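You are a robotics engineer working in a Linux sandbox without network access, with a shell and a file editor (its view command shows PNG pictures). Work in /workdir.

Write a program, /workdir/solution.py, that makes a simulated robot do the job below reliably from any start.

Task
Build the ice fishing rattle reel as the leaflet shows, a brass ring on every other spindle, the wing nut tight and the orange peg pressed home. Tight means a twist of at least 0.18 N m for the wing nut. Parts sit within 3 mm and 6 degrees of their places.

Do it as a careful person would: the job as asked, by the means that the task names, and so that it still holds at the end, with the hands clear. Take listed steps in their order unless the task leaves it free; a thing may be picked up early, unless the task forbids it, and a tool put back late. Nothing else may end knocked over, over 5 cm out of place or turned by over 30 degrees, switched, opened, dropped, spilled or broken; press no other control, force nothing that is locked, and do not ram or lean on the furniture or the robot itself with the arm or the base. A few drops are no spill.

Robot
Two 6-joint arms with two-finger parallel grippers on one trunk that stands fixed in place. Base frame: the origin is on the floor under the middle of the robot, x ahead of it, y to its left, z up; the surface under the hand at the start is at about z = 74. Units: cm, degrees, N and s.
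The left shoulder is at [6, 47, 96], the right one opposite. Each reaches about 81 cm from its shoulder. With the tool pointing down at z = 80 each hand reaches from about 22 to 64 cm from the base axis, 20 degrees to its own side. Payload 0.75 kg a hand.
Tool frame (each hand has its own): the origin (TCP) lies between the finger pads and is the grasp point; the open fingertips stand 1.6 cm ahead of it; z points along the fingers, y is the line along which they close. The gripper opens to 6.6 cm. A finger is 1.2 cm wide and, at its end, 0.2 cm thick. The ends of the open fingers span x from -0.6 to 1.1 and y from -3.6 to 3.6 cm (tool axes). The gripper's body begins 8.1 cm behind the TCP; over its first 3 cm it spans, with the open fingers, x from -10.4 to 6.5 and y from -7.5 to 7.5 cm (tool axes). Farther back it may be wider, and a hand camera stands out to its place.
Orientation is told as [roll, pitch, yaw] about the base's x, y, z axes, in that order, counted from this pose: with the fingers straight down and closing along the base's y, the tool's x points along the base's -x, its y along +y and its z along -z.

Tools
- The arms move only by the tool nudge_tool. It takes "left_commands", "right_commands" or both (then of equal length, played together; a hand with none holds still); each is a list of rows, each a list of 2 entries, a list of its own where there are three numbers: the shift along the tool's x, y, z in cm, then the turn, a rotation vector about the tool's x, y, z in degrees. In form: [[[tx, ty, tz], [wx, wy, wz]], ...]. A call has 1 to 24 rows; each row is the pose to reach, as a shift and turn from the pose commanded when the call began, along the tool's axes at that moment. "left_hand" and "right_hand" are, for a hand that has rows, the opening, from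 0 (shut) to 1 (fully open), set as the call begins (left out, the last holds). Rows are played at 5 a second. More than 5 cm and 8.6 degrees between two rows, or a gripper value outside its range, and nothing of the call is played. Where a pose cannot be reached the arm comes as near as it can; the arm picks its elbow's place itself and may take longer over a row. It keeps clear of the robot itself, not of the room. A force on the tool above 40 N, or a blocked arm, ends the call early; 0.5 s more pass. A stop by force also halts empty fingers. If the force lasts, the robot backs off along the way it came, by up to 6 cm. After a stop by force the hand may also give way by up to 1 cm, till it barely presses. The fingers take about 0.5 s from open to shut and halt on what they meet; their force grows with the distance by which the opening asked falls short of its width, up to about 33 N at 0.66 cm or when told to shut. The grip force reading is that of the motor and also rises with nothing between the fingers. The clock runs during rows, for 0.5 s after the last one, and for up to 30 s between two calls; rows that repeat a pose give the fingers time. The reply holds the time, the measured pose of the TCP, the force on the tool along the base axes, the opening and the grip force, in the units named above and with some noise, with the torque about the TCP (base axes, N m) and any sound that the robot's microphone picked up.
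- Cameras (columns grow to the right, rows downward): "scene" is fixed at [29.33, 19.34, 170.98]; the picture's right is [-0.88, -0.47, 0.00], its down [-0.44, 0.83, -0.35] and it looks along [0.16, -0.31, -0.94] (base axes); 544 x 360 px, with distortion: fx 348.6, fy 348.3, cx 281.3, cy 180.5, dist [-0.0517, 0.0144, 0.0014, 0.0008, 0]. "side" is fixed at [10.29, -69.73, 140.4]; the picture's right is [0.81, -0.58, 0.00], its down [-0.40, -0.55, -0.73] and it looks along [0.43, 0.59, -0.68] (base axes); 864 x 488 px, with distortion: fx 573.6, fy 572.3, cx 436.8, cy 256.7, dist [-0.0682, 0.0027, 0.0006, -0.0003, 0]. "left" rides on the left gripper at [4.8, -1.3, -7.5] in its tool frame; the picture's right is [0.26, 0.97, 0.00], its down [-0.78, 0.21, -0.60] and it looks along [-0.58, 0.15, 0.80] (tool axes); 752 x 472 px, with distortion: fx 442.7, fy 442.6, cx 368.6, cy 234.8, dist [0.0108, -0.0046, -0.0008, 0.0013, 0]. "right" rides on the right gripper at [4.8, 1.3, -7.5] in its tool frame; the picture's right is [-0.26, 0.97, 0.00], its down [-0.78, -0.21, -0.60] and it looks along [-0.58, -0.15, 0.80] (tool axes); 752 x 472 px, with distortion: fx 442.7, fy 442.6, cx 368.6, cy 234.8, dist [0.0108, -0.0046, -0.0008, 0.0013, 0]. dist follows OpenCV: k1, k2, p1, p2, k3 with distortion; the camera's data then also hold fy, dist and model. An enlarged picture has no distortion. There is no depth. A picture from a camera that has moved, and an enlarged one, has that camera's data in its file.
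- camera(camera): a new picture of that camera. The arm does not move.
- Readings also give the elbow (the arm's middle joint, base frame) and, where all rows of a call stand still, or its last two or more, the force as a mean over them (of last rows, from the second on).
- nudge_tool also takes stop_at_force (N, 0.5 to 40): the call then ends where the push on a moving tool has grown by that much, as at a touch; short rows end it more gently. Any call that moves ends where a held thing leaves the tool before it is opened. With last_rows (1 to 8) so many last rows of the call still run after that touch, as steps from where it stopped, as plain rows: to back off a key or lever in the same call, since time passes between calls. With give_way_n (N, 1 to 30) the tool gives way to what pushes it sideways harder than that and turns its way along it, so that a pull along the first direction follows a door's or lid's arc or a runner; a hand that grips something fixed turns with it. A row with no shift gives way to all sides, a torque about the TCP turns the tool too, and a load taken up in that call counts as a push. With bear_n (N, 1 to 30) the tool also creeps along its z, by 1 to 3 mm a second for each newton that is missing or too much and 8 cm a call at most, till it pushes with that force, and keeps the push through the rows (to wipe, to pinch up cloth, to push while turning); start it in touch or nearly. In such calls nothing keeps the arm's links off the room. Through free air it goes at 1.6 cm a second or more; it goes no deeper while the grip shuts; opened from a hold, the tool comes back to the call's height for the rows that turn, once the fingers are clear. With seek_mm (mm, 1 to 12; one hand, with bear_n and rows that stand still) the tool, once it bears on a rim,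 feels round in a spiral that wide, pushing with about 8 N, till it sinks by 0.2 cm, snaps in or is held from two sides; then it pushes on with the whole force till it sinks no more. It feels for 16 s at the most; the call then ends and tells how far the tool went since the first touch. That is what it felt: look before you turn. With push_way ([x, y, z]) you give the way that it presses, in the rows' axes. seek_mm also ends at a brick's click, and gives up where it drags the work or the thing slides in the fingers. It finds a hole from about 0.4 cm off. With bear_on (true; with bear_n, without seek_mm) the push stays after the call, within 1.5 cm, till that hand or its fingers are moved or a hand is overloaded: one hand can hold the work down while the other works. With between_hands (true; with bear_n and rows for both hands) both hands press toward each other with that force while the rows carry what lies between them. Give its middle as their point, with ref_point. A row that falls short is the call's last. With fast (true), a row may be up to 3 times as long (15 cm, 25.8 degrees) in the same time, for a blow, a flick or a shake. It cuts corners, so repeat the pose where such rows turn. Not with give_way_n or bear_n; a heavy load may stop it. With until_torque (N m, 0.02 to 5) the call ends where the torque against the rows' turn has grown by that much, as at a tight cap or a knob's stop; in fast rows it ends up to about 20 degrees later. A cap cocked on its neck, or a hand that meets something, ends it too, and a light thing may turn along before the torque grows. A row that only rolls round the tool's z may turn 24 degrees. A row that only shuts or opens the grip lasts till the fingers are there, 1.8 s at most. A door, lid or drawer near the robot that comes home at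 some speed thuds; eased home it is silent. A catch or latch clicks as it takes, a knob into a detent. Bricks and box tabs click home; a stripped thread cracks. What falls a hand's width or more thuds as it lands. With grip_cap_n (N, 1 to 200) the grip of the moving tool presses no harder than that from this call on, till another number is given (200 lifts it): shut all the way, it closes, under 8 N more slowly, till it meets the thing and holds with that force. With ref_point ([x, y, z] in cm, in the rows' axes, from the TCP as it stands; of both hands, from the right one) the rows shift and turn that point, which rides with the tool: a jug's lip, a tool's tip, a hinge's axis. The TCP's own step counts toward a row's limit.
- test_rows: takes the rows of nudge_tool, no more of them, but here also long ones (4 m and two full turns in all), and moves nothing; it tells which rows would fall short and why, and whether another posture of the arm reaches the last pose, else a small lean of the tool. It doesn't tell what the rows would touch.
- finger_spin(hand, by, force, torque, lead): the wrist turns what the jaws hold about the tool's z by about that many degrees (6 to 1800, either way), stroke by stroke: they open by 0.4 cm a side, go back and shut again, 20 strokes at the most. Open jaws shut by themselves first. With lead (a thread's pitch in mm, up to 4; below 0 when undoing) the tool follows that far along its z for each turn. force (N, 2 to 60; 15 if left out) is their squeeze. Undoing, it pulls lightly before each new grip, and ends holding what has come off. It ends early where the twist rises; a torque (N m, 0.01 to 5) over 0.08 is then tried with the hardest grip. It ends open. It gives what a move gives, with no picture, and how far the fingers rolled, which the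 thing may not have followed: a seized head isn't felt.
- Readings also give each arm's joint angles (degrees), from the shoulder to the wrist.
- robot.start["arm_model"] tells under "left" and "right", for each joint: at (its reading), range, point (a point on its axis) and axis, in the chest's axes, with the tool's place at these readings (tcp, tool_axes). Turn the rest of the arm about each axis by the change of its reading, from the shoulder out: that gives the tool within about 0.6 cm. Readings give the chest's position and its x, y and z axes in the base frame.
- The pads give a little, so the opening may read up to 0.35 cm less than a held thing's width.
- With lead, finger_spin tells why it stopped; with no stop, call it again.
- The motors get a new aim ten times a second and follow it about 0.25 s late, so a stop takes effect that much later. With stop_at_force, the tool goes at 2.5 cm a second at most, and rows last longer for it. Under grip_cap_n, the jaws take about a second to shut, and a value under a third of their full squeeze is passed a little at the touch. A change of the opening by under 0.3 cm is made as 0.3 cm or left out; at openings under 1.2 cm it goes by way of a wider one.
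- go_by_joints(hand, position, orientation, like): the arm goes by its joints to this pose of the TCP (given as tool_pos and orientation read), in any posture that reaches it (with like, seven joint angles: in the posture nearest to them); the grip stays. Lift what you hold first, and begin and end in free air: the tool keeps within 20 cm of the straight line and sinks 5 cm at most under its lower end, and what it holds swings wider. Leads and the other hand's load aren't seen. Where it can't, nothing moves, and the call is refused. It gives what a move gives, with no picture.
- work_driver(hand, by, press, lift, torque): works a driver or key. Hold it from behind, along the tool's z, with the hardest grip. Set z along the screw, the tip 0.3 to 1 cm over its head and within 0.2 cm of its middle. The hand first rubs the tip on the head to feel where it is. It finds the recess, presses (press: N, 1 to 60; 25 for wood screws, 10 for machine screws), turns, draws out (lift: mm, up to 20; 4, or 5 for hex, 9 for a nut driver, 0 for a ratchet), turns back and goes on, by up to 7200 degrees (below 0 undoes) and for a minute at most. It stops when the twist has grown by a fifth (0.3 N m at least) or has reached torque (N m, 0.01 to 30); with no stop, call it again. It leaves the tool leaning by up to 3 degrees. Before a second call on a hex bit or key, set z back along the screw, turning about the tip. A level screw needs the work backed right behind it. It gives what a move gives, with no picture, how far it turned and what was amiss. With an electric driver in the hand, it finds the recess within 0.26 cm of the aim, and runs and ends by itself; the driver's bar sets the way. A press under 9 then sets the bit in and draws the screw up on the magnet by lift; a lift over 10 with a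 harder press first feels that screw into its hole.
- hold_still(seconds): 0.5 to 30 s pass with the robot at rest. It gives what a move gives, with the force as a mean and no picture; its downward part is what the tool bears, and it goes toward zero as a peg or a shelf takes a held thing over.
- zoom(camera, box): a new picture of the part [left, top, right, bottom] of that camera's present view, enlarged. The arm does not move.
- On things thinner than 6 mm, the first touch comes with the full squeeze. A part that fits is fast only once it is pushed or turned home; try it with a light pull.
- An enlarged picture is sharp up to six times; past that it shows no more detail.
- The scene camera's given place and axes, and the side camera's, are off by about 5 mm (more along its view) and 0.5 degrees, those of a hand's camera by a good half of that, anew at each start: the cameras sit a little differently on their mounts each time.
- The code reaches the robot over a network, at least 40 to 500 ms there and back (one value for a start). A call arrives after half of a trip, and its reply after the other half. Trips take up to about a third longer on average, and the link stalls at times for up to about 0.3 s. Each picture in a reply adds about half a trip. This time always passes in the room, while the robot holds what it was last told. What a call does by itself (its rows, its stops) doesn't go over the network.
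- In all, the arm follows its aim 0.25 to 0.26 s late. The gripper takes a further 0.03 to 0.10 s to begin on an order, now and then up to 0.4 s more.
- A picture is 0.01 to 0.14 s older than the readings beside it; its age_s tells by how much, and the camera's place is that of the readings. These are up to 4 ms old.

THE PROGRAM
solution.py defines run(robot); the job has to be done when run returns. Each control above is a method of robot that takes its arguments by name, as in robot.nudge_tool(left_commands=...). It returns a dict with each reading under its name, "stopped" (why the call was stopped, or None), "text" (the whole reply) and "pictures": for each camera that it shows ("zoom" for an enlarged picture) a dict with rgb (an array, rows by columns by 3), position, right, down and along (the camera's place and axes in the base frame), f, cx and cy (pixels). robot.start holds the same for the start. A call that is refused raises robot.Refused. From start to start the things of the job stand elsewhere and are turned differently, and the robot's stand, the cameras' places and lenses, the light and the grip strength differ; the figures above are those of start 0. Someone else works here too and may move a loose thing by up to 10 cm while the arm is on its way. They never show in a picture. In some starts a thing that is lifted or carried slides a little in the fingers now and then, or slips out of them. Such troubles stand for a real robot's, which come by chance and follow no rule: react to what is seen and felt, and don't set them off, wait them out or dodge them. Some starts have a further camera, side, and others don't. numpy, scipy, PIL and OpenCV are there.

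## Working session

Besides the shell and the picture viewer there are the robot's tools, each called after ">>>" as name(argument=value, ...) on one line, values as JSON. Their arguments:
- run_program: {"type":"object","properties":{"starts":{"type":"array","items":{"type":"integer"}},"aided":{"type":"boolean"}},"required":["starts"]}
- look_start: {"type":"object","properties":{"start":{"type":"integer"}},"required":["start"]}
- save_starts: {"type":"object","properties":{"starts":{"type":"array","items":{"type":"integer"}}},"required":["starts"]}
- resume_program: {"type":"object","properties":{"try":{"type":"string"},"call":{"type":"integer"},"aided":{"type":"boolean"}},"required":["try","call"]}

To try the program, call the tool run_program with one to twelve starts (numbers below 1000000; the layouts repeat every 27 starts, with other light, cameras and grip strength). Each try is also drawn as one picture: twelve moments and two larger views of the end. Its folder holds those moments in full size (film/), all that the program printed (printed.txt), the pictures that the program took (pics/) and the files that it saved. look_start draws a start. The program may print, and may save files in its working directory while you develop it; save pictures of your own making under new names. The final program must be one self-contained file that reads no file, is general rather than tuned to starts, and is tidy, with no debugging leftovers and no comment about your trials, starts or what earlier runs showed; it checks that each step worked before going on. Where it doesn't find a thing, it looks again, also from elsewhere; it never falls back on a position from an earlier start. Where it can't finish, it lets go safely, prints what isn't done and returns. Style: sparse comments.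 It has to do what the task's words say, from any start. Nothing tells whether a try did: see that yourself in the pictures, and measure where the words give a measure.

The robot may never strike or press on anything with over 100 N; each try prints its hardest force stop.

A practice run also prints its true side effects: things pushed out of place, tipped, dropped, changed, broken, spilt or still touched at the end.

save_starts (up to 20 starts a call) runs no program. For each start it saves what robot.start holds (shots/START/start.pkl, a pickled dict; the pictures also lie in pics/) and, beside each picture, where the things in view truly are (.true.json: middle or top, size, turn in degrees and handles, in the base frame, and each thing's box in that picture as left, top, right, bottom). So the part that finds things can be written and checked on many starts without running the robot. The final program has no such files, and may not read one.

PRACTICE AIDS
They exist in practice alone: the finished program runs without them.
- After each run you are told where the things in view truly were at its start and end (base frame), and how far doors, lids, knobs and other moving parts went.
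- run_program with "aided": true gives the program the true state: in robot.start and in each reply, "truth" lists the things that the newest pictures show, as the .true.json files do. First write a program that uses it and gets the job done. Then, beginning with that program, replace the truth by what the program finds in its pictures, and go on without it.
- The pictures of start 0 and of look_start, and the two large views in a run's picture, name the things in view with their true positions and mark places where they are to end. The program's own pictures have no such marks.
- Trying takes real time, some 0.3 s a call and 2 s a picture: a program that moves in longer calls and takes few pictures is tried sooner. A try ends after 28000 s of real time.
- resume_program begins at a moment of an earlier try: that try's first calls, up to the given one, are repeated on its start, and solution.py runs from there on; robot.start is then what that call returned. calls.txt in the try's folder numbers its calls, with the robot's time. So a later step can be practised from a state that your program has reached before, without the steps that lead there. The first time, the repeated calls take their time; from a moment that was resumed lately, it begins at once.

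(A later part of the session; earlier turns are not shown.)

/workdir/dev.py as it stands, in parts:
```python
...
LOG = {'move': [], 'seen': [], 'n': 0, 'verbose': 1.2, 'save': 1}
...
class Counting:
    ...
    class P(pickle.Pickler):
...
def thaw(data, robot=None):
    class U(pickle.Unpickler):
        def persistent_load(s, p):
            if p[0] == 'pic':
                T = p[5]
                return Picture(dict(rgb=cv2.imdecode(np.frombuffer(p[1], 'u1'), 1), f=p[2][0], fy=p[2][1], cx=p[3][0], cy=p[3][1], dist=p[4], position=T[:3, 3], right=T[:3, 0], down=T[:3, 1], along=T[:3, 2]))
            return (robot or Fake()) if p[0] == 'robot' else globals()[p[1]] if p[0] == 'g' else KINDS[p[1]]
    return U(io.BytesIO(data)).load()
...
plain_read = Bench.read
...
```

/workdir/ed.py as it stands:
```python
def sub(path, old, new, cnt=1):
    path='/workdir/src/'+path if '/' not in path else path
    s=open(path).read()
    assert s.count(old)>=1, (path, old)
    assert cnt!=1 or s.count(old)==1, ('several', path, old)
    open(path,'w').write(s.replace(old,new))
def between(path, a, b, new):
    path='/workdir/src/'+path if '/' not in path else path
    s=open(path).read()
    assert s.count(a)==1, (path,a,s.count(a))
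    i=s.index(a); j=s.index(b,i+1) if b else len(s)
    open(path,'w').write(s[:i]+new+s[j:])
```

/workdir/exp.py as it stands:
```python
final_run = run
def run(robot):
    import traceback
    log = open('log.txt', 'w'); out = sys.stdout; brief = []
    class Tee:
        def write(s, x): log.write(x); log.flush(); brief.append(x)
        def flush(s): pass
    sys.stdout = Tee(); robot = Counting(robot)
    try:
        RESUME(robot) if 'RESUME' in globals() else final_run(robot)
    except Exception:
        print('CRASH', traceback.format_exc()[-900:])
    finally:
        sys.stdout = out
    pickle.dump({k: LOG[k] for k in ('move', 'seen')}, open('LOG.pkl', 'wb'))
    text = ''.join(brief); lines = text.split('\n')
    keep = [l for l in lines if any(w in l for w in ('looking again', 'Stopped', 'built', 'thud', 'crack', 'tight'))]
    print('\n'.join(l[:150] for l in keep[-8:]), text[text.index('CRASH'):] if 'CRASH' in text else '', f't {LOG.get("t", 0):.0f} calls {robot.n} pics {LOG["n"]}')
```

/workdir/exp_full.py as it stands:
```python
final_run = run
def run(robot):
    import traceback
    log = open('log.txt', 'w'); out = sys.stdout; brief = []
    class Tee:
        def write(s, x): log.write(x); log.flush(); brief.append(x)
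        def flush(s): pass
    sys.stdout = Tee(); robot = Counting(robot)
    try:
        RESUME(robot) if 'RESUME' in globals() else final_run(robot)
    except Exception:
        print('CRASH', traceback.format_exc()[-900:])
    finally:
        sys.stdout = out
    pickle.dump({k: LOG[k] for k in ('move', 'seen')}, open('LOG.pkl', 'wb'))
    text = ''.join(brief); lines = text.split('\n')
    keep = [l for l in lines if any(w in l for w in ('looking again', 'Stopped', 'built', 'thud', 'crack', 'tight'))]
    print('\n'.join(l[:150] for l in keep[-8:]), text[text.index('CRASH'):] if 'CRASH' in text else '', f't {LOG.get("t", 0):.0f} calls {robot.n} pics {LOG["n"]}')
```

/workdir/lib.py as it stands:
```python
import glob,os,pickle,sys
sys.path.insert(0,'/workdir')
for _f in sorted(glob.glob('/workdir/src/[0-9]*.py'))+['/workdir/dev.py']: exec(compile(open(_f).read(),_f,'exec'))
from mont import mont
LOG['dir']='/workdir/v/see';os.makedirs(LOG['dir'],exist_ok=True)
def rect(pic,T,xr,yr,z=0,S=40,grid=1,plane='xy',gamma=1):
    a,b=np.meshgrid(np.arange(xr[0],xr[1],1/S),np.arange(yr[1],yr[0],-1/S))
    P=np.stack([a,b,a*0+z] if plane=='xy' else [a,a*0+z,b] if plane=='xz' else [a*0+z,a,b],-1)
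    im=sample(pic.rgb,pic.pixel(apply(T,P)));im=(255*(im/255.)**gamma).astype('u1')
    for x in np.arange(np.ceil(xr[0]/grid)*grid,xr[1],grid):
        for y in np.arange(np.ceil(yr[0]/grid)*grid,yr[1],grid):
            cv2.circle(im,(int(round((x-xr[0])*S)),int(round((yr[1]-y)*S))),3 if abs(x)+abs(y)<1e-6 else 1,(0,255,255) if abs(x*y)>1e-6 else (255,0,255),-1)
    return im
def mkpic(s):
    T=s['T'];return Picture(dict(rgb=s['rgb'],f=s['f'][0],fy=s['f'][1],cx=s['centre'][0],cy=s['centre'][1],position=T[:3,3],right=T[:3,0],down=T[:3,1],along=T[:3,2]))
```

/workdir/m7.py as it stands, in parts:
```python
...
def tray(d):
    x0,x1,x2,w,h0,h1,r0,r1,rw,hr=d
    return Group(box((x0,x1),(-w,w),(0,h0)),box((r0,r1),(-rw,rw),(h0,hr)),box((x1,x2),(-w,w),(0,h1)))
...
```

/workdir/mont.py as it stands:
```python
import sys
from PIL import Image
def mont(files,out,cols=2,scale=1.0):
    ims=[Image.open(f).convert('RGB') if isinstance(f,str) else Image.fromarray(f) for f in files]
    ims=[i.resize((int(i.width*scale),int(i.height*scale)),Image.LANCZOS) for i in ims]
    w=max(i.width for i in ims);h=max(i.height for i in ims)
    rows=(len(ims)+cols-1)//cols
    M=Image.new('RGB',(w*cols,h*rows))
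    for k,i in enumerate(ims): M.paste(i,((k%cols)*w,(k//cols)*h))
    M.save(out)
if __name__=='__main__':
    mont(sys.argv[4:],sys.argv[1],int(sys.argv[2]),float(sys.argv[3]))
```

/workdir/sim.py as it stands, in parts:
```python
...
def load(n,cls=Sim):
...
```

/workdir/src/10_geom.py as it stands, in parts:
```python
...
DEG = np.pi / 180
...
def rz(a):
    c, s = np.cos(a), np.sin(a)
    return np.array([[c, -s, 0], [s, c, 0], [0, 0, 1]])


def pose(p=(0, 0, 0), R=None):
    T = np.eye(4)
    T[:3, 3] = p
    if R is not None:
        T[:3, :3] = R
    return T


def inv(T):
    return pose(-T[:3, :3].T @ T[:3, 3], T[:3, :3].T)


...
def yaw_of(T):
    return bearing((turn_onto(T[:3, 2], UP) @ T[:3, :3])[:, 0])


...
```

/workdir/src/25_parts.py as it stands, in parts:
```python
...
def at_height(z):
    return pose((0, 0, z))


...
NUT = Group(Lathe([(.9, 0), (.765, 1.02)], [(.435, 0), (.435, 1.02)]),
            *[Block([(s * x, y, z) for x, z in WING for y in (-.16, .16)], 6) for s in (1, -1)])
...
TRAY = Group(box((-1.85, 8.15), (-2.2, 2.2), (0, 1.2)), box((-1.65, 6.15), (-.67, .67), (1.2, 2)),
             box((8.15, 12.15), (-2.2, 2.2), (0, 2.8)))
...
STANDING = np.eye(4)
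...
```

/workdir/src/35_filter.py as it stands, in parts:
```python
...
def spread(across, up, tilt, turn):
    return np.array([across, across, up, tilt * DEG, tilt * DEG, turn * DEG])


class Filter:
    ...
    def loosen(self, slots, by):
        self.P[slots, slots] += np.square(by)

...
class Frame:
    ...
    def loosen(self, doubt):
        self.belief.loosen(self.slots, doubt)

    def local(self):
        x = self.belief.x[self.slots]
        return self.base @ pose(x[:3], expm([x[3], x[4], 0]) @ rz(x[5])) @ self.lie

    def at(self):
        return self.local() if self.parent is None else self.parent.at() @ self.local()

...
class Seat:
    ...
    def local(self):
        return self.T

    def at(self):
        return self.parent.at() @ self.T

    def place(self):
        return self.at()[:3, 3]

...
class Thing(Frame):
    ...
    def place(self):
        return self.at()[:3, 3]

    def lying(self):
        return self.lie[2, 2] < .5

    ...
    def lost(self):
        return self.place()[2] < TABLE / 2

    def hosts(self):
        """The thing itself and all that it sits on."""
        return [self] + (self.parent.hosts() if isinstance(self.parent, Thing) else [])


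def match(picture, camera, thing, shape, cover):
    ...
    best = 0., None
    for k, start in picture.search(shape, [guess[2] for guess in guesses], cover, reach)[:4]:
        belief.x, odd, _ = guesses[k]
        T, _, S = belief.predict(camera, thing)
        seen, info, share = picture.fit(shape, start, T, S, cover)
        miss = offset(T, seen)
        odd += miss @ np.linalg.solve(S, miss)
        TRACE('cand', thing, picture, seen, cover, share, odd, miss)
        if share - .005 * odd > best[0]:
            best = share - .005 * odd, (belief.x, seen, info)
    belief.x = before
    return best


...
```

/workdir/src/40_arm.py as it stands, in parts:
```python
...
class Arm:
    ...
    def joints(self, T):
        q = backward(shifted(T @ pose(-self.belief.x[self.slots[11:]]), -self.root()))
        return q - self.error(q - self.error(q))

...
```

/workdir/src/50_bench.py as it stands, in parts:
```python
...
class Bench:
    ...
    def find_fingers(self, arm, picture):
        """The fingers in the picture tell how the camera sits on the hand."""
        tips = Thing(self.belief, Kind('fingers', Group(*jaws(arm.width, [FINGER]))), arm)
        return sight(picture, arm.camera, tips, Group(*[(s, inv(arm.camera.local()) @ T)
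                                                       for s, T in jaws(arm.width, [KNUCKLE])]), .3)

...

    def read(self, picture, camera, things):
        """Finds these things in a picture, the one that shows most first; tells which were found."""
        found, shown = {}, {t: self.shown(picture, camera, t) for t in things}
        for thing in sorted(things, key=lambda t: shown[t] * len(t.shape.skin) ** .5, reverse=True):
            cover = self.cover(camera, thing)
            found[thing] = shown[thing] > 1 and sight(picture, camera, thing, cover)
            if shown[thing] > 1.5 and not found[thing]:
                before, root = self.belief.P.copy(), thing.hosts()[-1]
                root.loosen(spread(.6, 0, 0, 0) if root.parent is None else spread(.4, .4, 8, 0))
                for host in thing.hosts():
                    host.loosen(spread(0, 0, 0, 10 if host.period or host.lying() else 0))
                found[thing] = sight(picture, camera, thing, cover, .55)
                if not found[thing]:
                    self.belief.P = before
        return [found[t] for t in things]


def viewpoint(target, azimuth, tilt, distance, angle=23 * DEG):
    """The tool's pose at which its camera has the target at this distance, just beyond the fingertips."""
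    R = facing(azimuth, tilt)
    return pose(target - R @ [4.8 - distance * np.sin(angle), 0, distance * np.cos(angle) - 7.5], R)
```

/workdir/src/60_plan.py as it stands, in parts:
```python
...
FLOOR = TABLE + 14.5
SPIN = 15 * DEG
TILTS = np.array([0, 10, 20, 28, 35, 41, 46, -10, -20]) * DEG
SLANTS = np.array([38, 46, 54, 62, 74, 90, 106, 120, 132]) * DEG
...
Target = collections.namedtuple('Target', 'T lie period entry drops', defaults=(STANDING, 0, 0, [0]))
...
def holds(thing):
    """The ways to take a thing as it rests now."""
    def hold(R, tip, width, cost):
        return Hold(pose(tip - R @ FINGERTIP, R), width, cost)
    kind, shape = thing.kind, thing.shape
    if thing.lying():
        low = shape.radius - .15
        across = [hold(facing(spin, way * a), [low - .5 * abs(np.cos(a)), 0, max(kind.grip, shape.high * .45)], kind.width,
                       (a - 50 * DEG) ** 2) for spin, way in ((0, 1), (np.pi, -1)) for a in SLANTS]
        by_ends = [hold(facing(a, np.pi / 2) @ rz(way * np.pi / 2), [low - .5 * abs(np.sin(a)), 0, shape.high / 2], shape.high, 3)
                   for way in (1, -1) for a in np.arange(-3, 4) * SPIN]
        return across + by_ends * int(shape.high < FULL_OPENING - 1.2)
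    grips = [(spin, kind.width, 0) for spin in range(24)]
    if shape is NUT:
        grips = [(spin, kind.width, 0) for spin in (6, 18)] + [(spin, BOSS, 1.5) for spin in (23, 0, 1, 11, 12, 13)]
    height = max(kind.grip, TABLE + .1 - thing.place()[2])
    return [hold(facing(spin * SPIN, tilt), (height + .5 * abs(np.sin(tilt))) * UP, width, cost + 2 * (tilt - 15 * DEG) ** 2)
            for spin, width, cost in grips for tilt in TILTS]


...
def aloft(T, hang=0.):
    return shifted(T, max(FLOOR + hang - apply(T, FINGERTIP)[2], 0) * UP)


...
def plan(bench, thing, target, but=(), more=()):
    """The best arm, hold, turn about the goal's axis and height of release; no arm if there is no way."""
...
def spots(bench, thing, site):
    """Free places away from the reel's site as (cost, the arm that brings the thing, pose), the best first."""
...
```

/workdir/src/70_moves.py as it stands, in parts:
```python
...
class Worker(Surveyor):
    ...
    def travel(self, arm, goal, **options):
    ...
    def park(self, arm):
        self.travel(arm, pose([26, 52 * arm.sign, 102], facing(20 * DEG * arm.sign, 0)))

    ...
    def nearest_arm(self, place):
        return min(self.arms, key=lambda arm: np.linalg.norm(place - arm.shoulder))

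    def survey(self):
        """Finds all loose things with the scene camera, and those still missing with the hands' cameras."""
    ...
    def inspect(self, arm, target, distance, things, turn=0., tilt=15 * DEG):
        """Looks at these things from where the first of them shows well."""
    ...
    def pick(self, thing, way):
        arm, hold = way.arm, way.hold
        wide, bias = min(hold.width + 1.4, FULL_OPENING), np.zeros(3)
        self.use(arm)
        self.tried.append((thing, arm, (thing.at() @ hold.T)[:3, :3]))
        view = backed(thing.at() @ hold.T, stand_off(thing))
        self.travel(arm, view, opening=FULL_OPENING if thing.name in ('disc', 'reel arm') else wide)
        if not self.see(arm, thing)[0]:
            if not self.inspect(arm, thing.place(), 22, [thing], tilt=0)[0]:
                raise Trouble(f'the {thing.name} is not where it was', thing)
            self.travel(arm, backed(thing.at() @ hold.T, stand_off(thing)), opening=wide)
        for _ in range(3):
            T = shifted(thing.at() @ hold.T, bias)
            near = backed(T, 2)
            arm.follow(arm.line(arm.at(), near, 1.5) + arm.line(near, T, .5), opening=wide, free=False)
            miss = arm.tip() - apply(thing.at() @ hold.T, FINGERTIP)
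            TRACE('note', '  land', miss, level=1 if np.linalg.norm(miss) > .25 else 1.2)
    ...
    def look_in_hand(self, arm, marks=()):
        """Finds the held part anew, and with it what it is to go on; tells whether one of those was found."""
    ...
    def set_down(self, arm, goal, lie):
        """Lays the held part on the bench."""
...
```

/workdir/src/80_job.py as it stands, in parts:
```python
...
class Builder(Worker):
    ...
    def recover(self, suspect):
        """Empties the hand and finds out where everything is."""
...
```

```bash
cd /workdir && R=runs/042_start28; awk '/mount disc/{n++} n==1' $R/log.txt | head -50 | cut -c1-170; echo ....; awk '/mount disc/{n++} n==2' $R/log.txt | grep -v "    land" | cut -c1-170 | head -110
```

```text
== call 101 t 273 pic 19 mount disc
MOUNT disc (57,32) l tilt 20 w 3 drop 1.2 cost 0.6
  land [0.07 0.14 0.03]
  gripped disc 2.85 [-0.09 -0.12 -0.03]
   t 287.9 stopped in row 5 (left hand): the held thing left the tool; the commanded pose is now the measured one
the disc slipped out of the fingers; looking again
STOCK lost: []
MOUNT disc (57,32) l tilt 20 w 3 drop 1.2 cost 0.9
  land [ 0.   -0.08  0.02]
  gripped disc 2.85 [ 0.01  0.07 -0.02]
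   t 318.6 heard: thud stopped in row 8 (left hand): the held thing left the tool; the commanded pose is now the measured one
the disc slipped out of the fingers; looking again
STOCK lost: []
MOUNT disc (57,32) l tilt 10 w 3 drop 1.2 cost 1.0
  land [ 0.03  0.09 -0.03]
  gripped disc 2.9 [-0.05 -0.08  0.03]
  lower 10.30 [-0.    0.12 -0.17]
  lower 8.95 [-0.01  0.08  0.01]
  enter disc 0 0.01
  lower 2.60 [-0.04  0.1  -0.03]
  lower 1.20 [ 0.05  0.07 -0.03]
  seated disc [0.02 0.01 0.01] [-0.02 -0.   -0.04]
== call 154 t 375 pic 25 mount sleeve
MOUNT sleeve (24,25) l tilt 20 w 2.6 drop 0.1 cost 0.7
  land [0.05 0.1  0.1 ]
  gripped sleeve 2.42 [-0.05 -0.1  -0.1 ]
  lower 7.90 [0.12 0.06 0.07]
  lower 6.55 [-0.01  0.02  0.07]
  enter sleeve 0 0.07
  lower 1.50 [ 0.01 -0.    0.07]
  lower 0.10 [ 0.05 -0.02  0.01]
  seated sleeve [ 0.01 -0.02  0.03] [0.1  0.01 0.  ]
== call 170 t 413 pic 28 mount spindle
MOUNT spindle (34,-14) l tilt 35 w 1.4 drop 0 cost 0.9
  land [ 0.14 -0.03  0.21]
  land [ 0.04 -0.03  0.15]
  gripped spindle 1.25 [ 0.06  0.03 -0.15]
  lower 1.40 [ 0.    0.04 -0.09]
  lower 0.05 [-0.11 -0.06  0.03]
  enter spindle 0 0.03
  seated spindle [ 0.01 -0.02 -0.04] [ 0.18 -0.11 -0.  ]
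== call 183 t 447 pic 31 mount spindle
MOUNT spindle (34,-18) l tilt 41 w 1.4 drop 0 cost 2.6
  land [-0.03 -0.09  0.26]
  land [ 0.04 -0.02  0.11]
  gripped spindle 1.25 [ 0.05  0.05 -0.11]
  lower 1.40 [-0.03 -0.   -0.  ]
  lower 0.05 [-0.01 -0.03  0.05]
  enter spindle 0 0.05
  seated spindle [ 0.02  0.   -0.04] [0.17 0.16 0.  ]
....
== call 309 t 757 pic 56 mount disc
MOUNT disc (31,38) l tilt -10 w 3 drop 0 cost 0.7
  land [-0.08  0.    0.01]
  gripped disc 2.85 [ 0.07 -0.04 -0.01]
  lower 4.70 [-0.07 -0.04  0.01]
  lower 3.35 [ 0.02  0.04 -0.04]
  enter disc 0 -0.04
  lower 1.40 [ 0.02  0.04 -0.04]
  lower 0.00 [0.02 0.03 0.01]
  seated disc [-0.01 -0.    0.03] [0.04 0.16 0.19]
== call 327 t 803 pic 60 mount washer
MOUNT washer (26,-11) l tilt 28 w 2.8 drop 0.7 cost 2.5
  land [ 0.1  -0.07  0.23]
  land [ 0.05 -0.06  0.05]
  gripped washer 2.67 [-0.06 -0.05 -0.05]
  lower 2.30 [-0.02  0.03  0.03]
  lower 0.95 [-0.04  0.01  0.  ]
  enter washer 0 0.0
  lower 0.70 [ 0.01 -0.02 -0.08]
  seated washer [-0.02  0.04  0.06] [-0.02 -0.26 -0.  ]
== call 341 t 835 pic 63 mount collar
MOUNT collar (26,-15) l tilt 35 w 2.2 drop 0.7 cost 5.4
  land [ 0.21 -0.06  0.19]
  land [ 0.13 -0.11  0.07]
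  gripped collar 2.08 [-0.11 -0.13 -0.06]
  lower 1.90 [ 0.11  0.01 -0.04]
  lower 0.65 [-0.06  0.05 -0.03]
  enter collar 0 -0.03
  seated collar [ 0.01  0.01 -0.06] [-0.7   0.16 -0.  ]
== call 355 t 872 pic 66 mount wing nut
MOUNT wing nut (44,-29) r tilt 46 w 1.7 drop 0 cost 3.5
  land [-0.1   0.02 -0.17]
  gripped wing nut 1.6 [-0.03 -0.1   0.17]
  lower 0.70 [ 0.07 -0.04  0.04]
  lower -0.20 [0.09 0.08 0.29]
  nut start [-0.08 -0.07  0.07]
  lower 1.60 [ 0.15 -0.03 -0.26]
  [70] seen wing nut share 0.60 odd 2.2 [-0.04  0.01 -0.02] [0.79 0.13 2.39]
  [70] MISS disc share 0.27 odd 0.2
  [71] seen wing nut share 0.70 odd 16.9 [-0.07  0.33  0.11] [0.52 0.15 0.08]
  lower 0.70 [ 0.08 -0.07  0.  ]
  lower -0.20 [0.18 0.13 0.46]
  nut start [-0.21  0.49  0.24]
  lower 1.60 [ 0.06 -0.04 -0.25]
  lower 0.70 [0.01 0.12 0.23]
  lower -0.20 [-0.02  0.03  0.21]
  [74] seen wing nut share 0.53 odd 1.0 [ 0.07 -0.05  0.01] [-1.34  1.13 -0.88]
  nut start [-0.03 -0.06  0.07]
  seated wing nut [0.   0.02 0.04] [ 0.03 -0.47 -5.3 ]
== call 386 t 938 pic 75 screw_down wing nut
  nut at [-0.01  0.03 12.88] base [41.82 15.73]
  stroke 0 205 1.57 0.06 False
  stroke 1 180 1.55 0.05 False
  stroke 2 180 1.6 0.03 False
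  nut at [ 0.    0.01 12.7 ] base [41.85 15.75]
  stroke 3 179 1.52 0.03 False
  stroke 4 181 1.6 0.02 False
  stroke 5 179 1.55 0.0 False
  nut at [ 0.    0.01 12.52] base [41.82 15.88]
  stroke 6 180 1.57 0.0 False
  stroke 7 180 1.57 0.06 False
  stroke 8 179 1.55 0.07 False
  nut at [ 0.    0.01 12.33] base [41.82 15.91]
  stroke 9 180 1.55 0.07 False
  stroke 10 180 1.55 0.04 False
  stroke 11 179 1.55 0.1 False
  nut at [ 0.01  0.01 12.18] base [41.83 15.93]
  stroke 12 27 1.52 -0.14 True
  nut at [ 0.01  0.   12.14] base [41.76 15.92]
  tight [0.08, 0.04, 0.15, 0.2, 0.21, 0.24, 0.24, 0.29, 0.26, 0.34, 0.36, 0.41, 0.49]
  stroke 13 75 1.57 0.24 True
  nut at [ 0.01  0.   12.14] base [41.81 15.98]
== call 471 t 1138 pic 82 mount peg
MOUNT peg (51,-44) r tilt -46 w 1.6 drop 0 cost 1.9
  land [-0.07  0.07 -0.04]
  gripped peg 1.45 [-0.05  0.01 -0.1 ]
  lower 1.90 [ 0.06 -0.05 -0.07]
  lower 0.55 [-0.08  0.15  0.47]
  enter peg 0 0.47
  press 3.0 9.4 False
  press 4.5 11.5 False
  press 6.0 11.0 False
   t 1184.1 heard: snap 
  press 7.5 15.3 True
  seated peg [-0.01 -0.    0.05] [-0.82  0.67  0.  ]
The rattle reel is built.
```

```bash
cd /workdir && cat > slides.py <<'EOF'
from lib import *
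for r in sys.argv[1:]:
    L=pickle.load(open(f'runs/{r}/LOG.pkl','rb'))
    print(r,' | '.join(f"{s['n']} {s['name'][:4]} {np.linalg.norm(s['miss'][:3]):.2f} {np.linalg.norm(s['miss'][3:5])/DEG:.0f}" for s in L['seen'] if s['held'] and s['name']!='fingers'))
EOF
python slides.py 040_start54 040_start28 040_start29 042_start54 042_start28 042_start29; R=runs/042_start54; python mont.py v/a.jpg 3 0.6 $R/see054.jpg $R/see055.jpg $R/see056.jpg $R/see057.jpg $R/see058.jpg $R/see059.jpg $R/see061.jpg runs/042_start28/see069.jpg runs/042_start28/see071.jpg
```

```text
040_start54 8 slee 0.05 0 | 10 reel 0.25 1 | 13 spac 0.06 0 | 15 spac 0.00 0 | 18 disc 0.10 0 | 20 disc 0.08 0 | 22 disc 0.09 0 | 24 disc 0.05 0 | 26 disc 0.00 0 | 29 slee 0.10 0 | 32 spin 0.06 0 | 35 spin 0.07 1 | 37 spin 0.01 0 | 40 spin 0.04 0 | 43 spin 0.06 0 | 46 spin 0.09 1 | 49 spin 0.05 1 | 52 ring 0.06 1 | 55 ring 0.03 0 | 58 ring 0.03 2 | 61 disc 0.07 0 | 63 disc 0.05 0 | 65 disc 0.03 0 | 67 disc 0.04 0 | 69 disc 0.06 0 | 71 disc 0.09 0
040_start28 8 peg 0.09 2 | 10 reel 0.10 1 | 13 spac 0.04 0 | 14 spac 0.01 0 | 15 spac 0.00 0 | 18 disc 0.10 0 | 20 disc 0.13 0 | 22 disc 0.06 0 | 24 disc 0.07 0 | 26 disc 0.06 0 | 28 disc 0.05 0
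040_start29 8 peg 0.07 0 | 10 reel 0.58 1 | 17 spac 0.09 0 | 20 disc 0.30 0 | 22 disc 0.11 0 | 24 disc 0.11 0 | 26 disc 0.09 0 | 28 disc 0.10 0 | 30 disc 0.20 0
042_start54 8 slee 0.02 0 | 10 reel 0.09 1 | 13 spac 0.05 0 | 17 disc 0.06 0 | 21 slee 0.06 0 | 24 spin 0.10 1 | 27 spin 0.11 1 | 30 spin 0.09 1 | 33 spin 0.11 1 | 36 spin 0.05 0 | 39 spin 0.07 0 | 42 ring 0.07 0 | 45 ring 0.04 1 | 48 ring 0.07 0 | 51 disc 0.08 0 | 55 wash 0.13 1
042_start28 8 peg 0.55 2 | 10 ring 0.06 0 | 12 reel 0.64 5 | 15 spac 0.04 0 | 18 spac 0.10 0 | 23 disc 0.35 0 | 27 slee 0.12 0 | 30 spin 0.13 2 | 33 spin 0.13 2 | 36 spin 0.16 1 | 40 spin 0.08 1 | 43 spin 0.21 2 | 46 spin 0.10 1 | 49 ring 0.16 1 | 52 ring 0.01 0 | 55 ring 0.09 1 | 58 disc 0.07 0 | 62 wash 0.13 0 | 65 coll 0.06 1 | 68 wing 0.05 2 | 69 wing 0.14 1 | 70 wing 0.05 1 | 72 wing 0.19 1 | 73 wing 0.09 1 | 74 wing 0.09 2 | 84 peg 0.03 0
042_start29 8 peg 0.07 1 | 10 reel 0.73 4 | 13 spac 0.08 0 | 15 spac 0.08 7 | 18 disc 0.18 0 | 22 slee 0.16 0 | 25 spin 0.09 0 | 28 spin 0.06 0 | 31 spin 0.06 0 | 34 spin 0.06 1 | 37 spin 0.02 1 | 40 spin 0.03 0 | 43 ring 0.13 0 | 46 ring 0.02 0 | 49 ring 0.13 0
```

View /workdir/v/a.jpg

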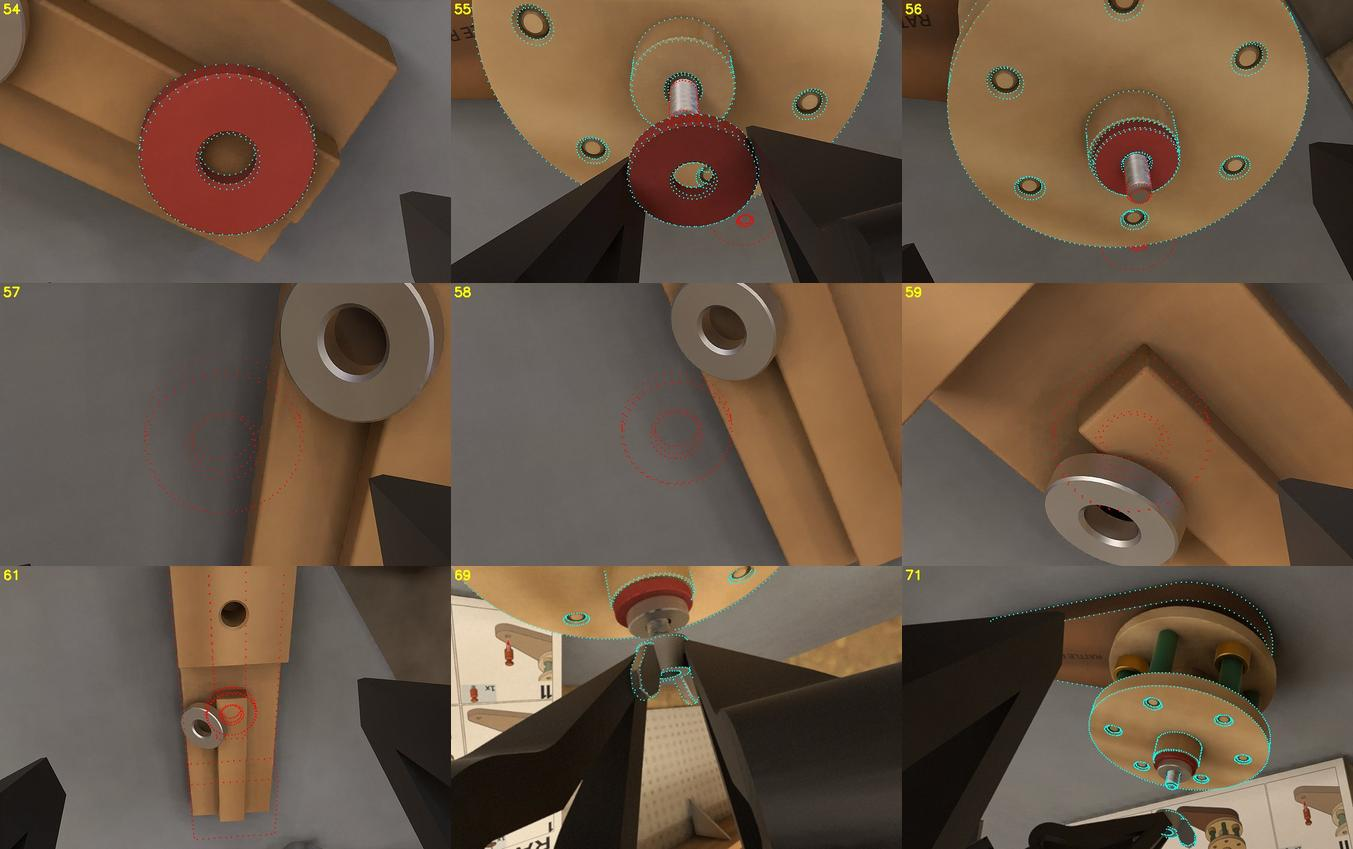

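```bash
cd /workdir && R=runs/042_start54; ls $R/film; grep -n "reel arm" $R/log.txt | cut -c1-150; python - <<'EOF'
from lib import *
R='runs/042_start54'
for f in sorted(glob.glob(R+'/ck_*.pkl'),key=lambda f:int(f.split('_')[-1][:-4])):
    n,p,b=thaw(open(f,'rb').read())
    s=b.base.slots
    print(n,p,b.base.place(),round(yaw_of(b.base.at())/DEG),'sd yaw %.1f'%(np.sqrt(b.belief.P[s[5],s[5]])/DEG),'tray',b.tray.place(),round(yaw_of(b.tray.at())/DEG))
EOF
python mont.py v/a.jpg 3 0.7 $R/see05[0-3].jpg $R/film/0[78]*.png
```

```text
00_0s.png
01_44s.png
02_103s.png
03_150s.png
04_219s.png
05_311s.png
06_478s.png
07_666s.png
08_751s.png
09_864s.png
10_1010s.png
11_1094s.png
9:  gripped reel arm 0.72 [0.04 0.22 0.16]
152:  [55] MISS reel arm share 0.35 odd 7.3
157:  [56] MISS reel arm share 0.48 odd 0.4
13 2 [46.44 -3.8  74.  ] -82 sd yaw 0.5 tray [ 36.07 -14.89  74.  ] -90
23 6 [46.33 -3.72 74.  ] -82 sd yaw 0.3 tray [ 35.94 -14.79  74.  ] -90
48 11 [31.08  5.98 74.  ] -37 sd yaw 0.3 tray [ 35.81 -14.7   74.  ] -90
65 15 [31.05  6.   74.  ] -38 sd yaw 0.2 tray [ 35.82 -14.74  74.  ] -90
83 19 [31.09  5.96 74.  ] -38 sd yaw 0.2 tray [ 35.82 -14.76  74.  ] -90
97 22 [31.07  5.94 74.  ] -38 sd yaw 0.2 tray [ 35.82 -14.76  74.  ] -90
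111 25 [31.06  5.91 74.  ] -38 sd yaw 0.2 tray [ 35.79 -14.79  74.  ] -90
124 28 [31.06  5.92 74.  ] -38 sd yaw 0.3 tray [ 35.79 -14.8   74.  ] -90
137 31 [30.97  5.94 74.  ] -38 sd yaw 0.2 tray [ 35.8 -14.8  74. ] -90
150 34 [30.98  5.95 74.  ] -38 sd yaw 0.2 tray [ 35.8  -14.83  74.  ] -90
163 37 [30.98  5.88 74.01] -38 sd yaw 0.2 tray [ 35.8  -14.84  74.  ] -90
178 40 [30.98  5.9  74.01] -38 sd yaw 0.2 tray [ 35.8  -14.85  74.  ] -90
194 43 [31.01  5.83 74.01] -38 sd yaw 0.9 tray [ 35.79 -14.83  74.  ] -90
215 46 [30.97  5.84 74.01] -38 sd yaw 1.3 tray [ 35.78 -14.82  74.  ] -90
229 49 [30.99  5.92 74.01] -38 sd yaw 1.6 tray [ 35.78 -14.81  74.  ] -90
252 53 [31.04  5.88 74.01] 56 sd yaw 2.0 tray [ 35.79 -14.83  74.  ] -90
266 56 [31.07  5.92 74.01] 56 sd yaw 2.2 tray [ 35.8  -14.84  74.  ] -90
```

View /workdir/v/a.jpg

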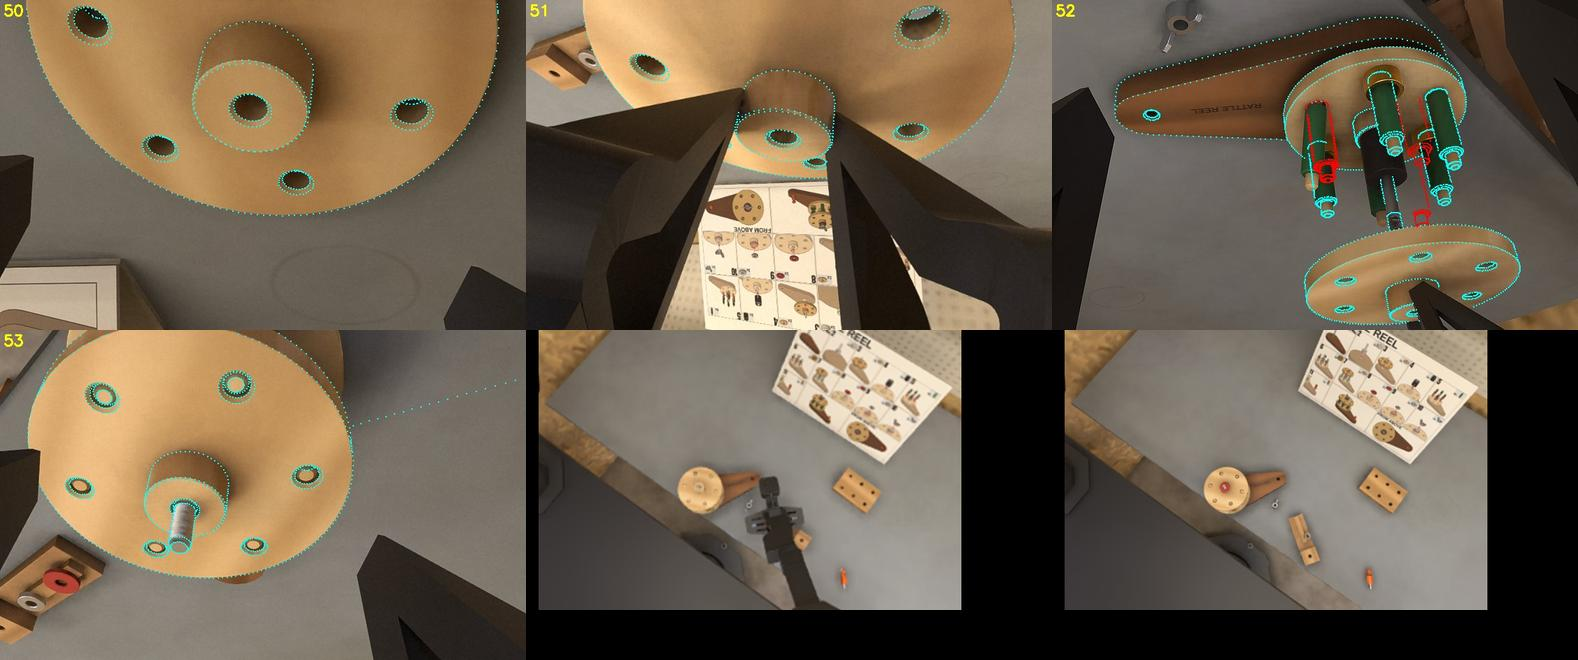

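```bash
cd /workdir && cat > redo.py <<'EOF'
from lib import *
LOG['verbose']=float(sys.argv[2]) if len(sys.argv)>2 else 1.3
b,pic,cam,things=thaw(open(sys.argv[1],'rb').read())
plain=sight
def sight(*a,**k):
    r=plain(*a,**k);print('      base',b.base.place(),round(yaw_of(b.base.at())/DEG,1),'cage',b.cage and round(yaw_of(b.cage.at())/DEG,1));return r
print(plain_read(b,pic,cam,things))
EOF
ls runs/042_start54/pre*; python redo.py runs/042_start54/pre052.pkl
```

```text
runs/042_start54/pre049.pkl
runs/042_start54/pre052.pkl
runs/042_start54/pre053.pkl
runs/042_start54/pre055.pkl
runs/042_start54/pre056.pkl
runs/042_start54/pre057.pkl
runs/042_start54/pre058.pkl
runs/042_start54/pre059.pkl
runs/042_start54/pre060.pkl
runs/042_start54/pre061.pkl
  [1] seen disc share 0.95 odd 0.6 [0.07 0.11 0.11] [ 0.11 -0.09 -0.01]
  [1] seen reel arm share 0.86 odd 0.9 [-0.01 -0.11 -0.  ] [-0.03  0.03  0.95]
  [1] seen disc share 0.91 odd 3.8 [ 0.04 -0.02 -0.02] [0.05 0.01 1.58]
  [1] MISS spindle share 0.41 odd 0.5
  [1] seen spindle share 0.78 odd 23.1 [ 1.13 -4.2   0.06] [-0.09  0.16 42.38]
  [1] seen spindle share 0.79 odd 40.3 [-1.56  1.63 -0.08] [ 0.23  0.43 16.74]
  [1] MISS spindle share 0.32 odd 0.1
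  [1] seen spindle share 0.72 odd 23.8 [-3.11 -3.12  0.03] [-0.14  0.19 42.94]
  [1] MISS spindle share 0.75 odd 56.5
  [1] seen spindle share 0.91 odd 2.5 [-1.08 -1.82  0.02] [ -0.13  -0.09 -19.8 ]
  [1] MISS spindle share 0.69 odd 43.1
  [1] seen spindle share 0.79 odd 20.1 [ 1.87 -2.77 -0.01] [ 0.01  0.04 31.6 ]
  [1] seen spindle share 0.91 odd 1.6 [ 0.39  0.39 -0.01] [-0.21  0.17  7.19]
[np.True_, np.True_, np.True_, np.True_, np.True_, np.True_, np.True_, np.True_, np.True_]
```

```bash
cd /workdir && python - <<'EOF'
from ed import *
between('50_bench.py','    def read(self','def viewpoint','''    def read(self, picture, camera, things):
        """Finds these things in a picture, the one that shows most first; tells which were found."""
        found, pinned, shown = {}, [], {t: self.shown(picture, camera, t) for t in things}
        for thing in sorted(things, key=lambda t: shown[t] * len(t.shape.skin) ** .5, reverse=True):
            cover = self.cover(camera, thing)
            found[thing] = shown[thing] > 1 and sight(picture, camera, thing, cover)
            if shown[thing] > 1.5 and not found[thing]:
                before = self.belief.P.copy()
                for host in thing.hosts()[:1 if thing.name == 'spindle' else None]:
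                    host.loosen(host.slack() * (host not in pinned))
                found[thing] = sight(picture, camera, thing, cover, .55)
                if not found[thing]:
                    self.belief.P = before
            pinned += thing.hosts() * bool(found[thing])
        return [found[t] for t in things]


''')
sub('35_filter.py','''    def hosts(self):''','''    def slack(self):
        """How far the thing may have moved unnoticed: on the bench, on another thing or in the fingers."""
        turn = 10 if self.period or self.lying() else 0
        if self.parent is None:
            return spread(.6, 0, 0, turn)
        return spread(.05, .1, 1, turn) if isinstance(self.parent, Thing) else spread(.4, .4, 8, turn)

    def hosts(self):''')
sub('35_filter.py','''        if share - .005 * odd > best[0]:
            best = share - .005 * odd, (belief.x, seen, info)''','''        score = share - .005 * odd - .02 * max(odd - 16, 0)
        if score > best[0]:
            best = score, (belief.x, seen, info)''')
sub('70_moves.py',"if not self.inspect(arm, thing.place(), 22, [thing], tilt=0)[0]:","if not self.inspect(arm, thing.place(), 22, thing.hosts()[:2], tilt=0)[0]:")
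sub('60_plan.py','''    if shape is NUT:
''','''    if thing.parent is not None and thing.parent.shape is TRAY:
        grips = [(spin, kind.width, 0) for spin in ACROSS]
    if shape is NUT:
''')
sub('60_plan.py',"for spin in (23, 0, 1, 11, 12, 13)]","for spin in ACROSS]")
sub('60_plan.py',"SPIN = 15 * DEG\n","SPIN, ACROSS = 15 * DEG, (-1, 0, 1, 11, 12, 13)\n")
EOF
python redo.py runs/042_start54/pre052.pkl | tail -9
cat > exp_slip.py <<'EOF'
def RESUME(robot):
    b=Builder(robot);LOG['verbose']=0;LOG['save']=1
    for arm in b.arms: b.find_fingers(arm,arm.first);b.park(arm)
    b.survey()
    arm=b.arms[0]
    b.inspect(arm,b.base.place(),28,[b.base])
    for name in ('disc','spacer','disc'):
        part=min(b.parts[name],key=lambda t:np.linalg.norm(t.place()-arm.shoulder)+999*t.lost())
        n=0;out=[]
        while n<12 and not part.lost():
            try:
                spot=[T for _,a,T in spots(b,part,b.base.at()) if a is b.nearest_arm(part.place())][0]
                way=plan(b,part,Target(spot));a=way.arm
                b.pick(part,way);goal=spot@pose(R=rz(way.turn));out.append(f'[pick t{LOG["t"]:.0f}]')
                for k in range(4):
                    n+=1
                    before=part.local()
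                    T=goal@at_height(3)@inv(part.local())
                    q=a.joints(aloft(T,2));q[0]+=.5*(k%2)*a.sign
                    b.travel(a,a.at(q));b.travel(a,T)
                    b.look_in_hand(a)
                    d=part.local()[:3,3]-before[:3,3];g=a.at()[:3,:3]@d
                    out.append(f'{np.linalg.norm(d):.2f}' if np.linalg.norm(d)<.15 else f'tool{d} world{g} w{a.width}')
                b.set_down(a,goal,STANDING)
            except Trouble as e:
                out.append(f'<{e} t{LOG["t"]:.0f}>');n+=2;b.recover(None)
        print('tight',name,*out)
EOF
sed -i 's/l\[:150\]/l[:LOG.get("wide",150)]/' exp.py; cp exp.py exp_full.py; echo "LOG['wide']=900" >> exp_slip.py; cat exp.py >> exp_slip.py; ./mk.sh exp_slip.py
```

```text
  [1] seen disc share 0.91 odd 3.8 [ 0.04 -0.02 -0.02] [0.05 0.01 1.58]
  [1] MISS spindle share 0.41 odd 0.5
  [1] MISS spindle share 0.38 odd 0.3
  [1] seen spindle share 0.89 odd 3.7 [-0.03 -0.02 -0.  ] [ 0.32 -0.06  0.37]
  [1] seen spindle share 0.91 odd 0.4 [ 0.04  0.   -0.  ] [-0.04  0.02 -0.4 ]
  [1] seen spindle share 0.88 odd 0.1 [-0.   -0.01 -0.  ] [ 0.02 -0.03 -0.07]
  [1] seen spindle share 0.81 odd 0.0 [-0.  0.  0.] [-0.01 -0.   -0.02]
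  [1] seen spindle share 0.79 odd 0.4 [ 0.01 -0.01 -0.05] [ 0.3  -0.03  0.04]
[np.True_, np.True_, np.True_, np.True_, np.True_, np.True_, np.True_, np.False_, np.True_]
ok
```

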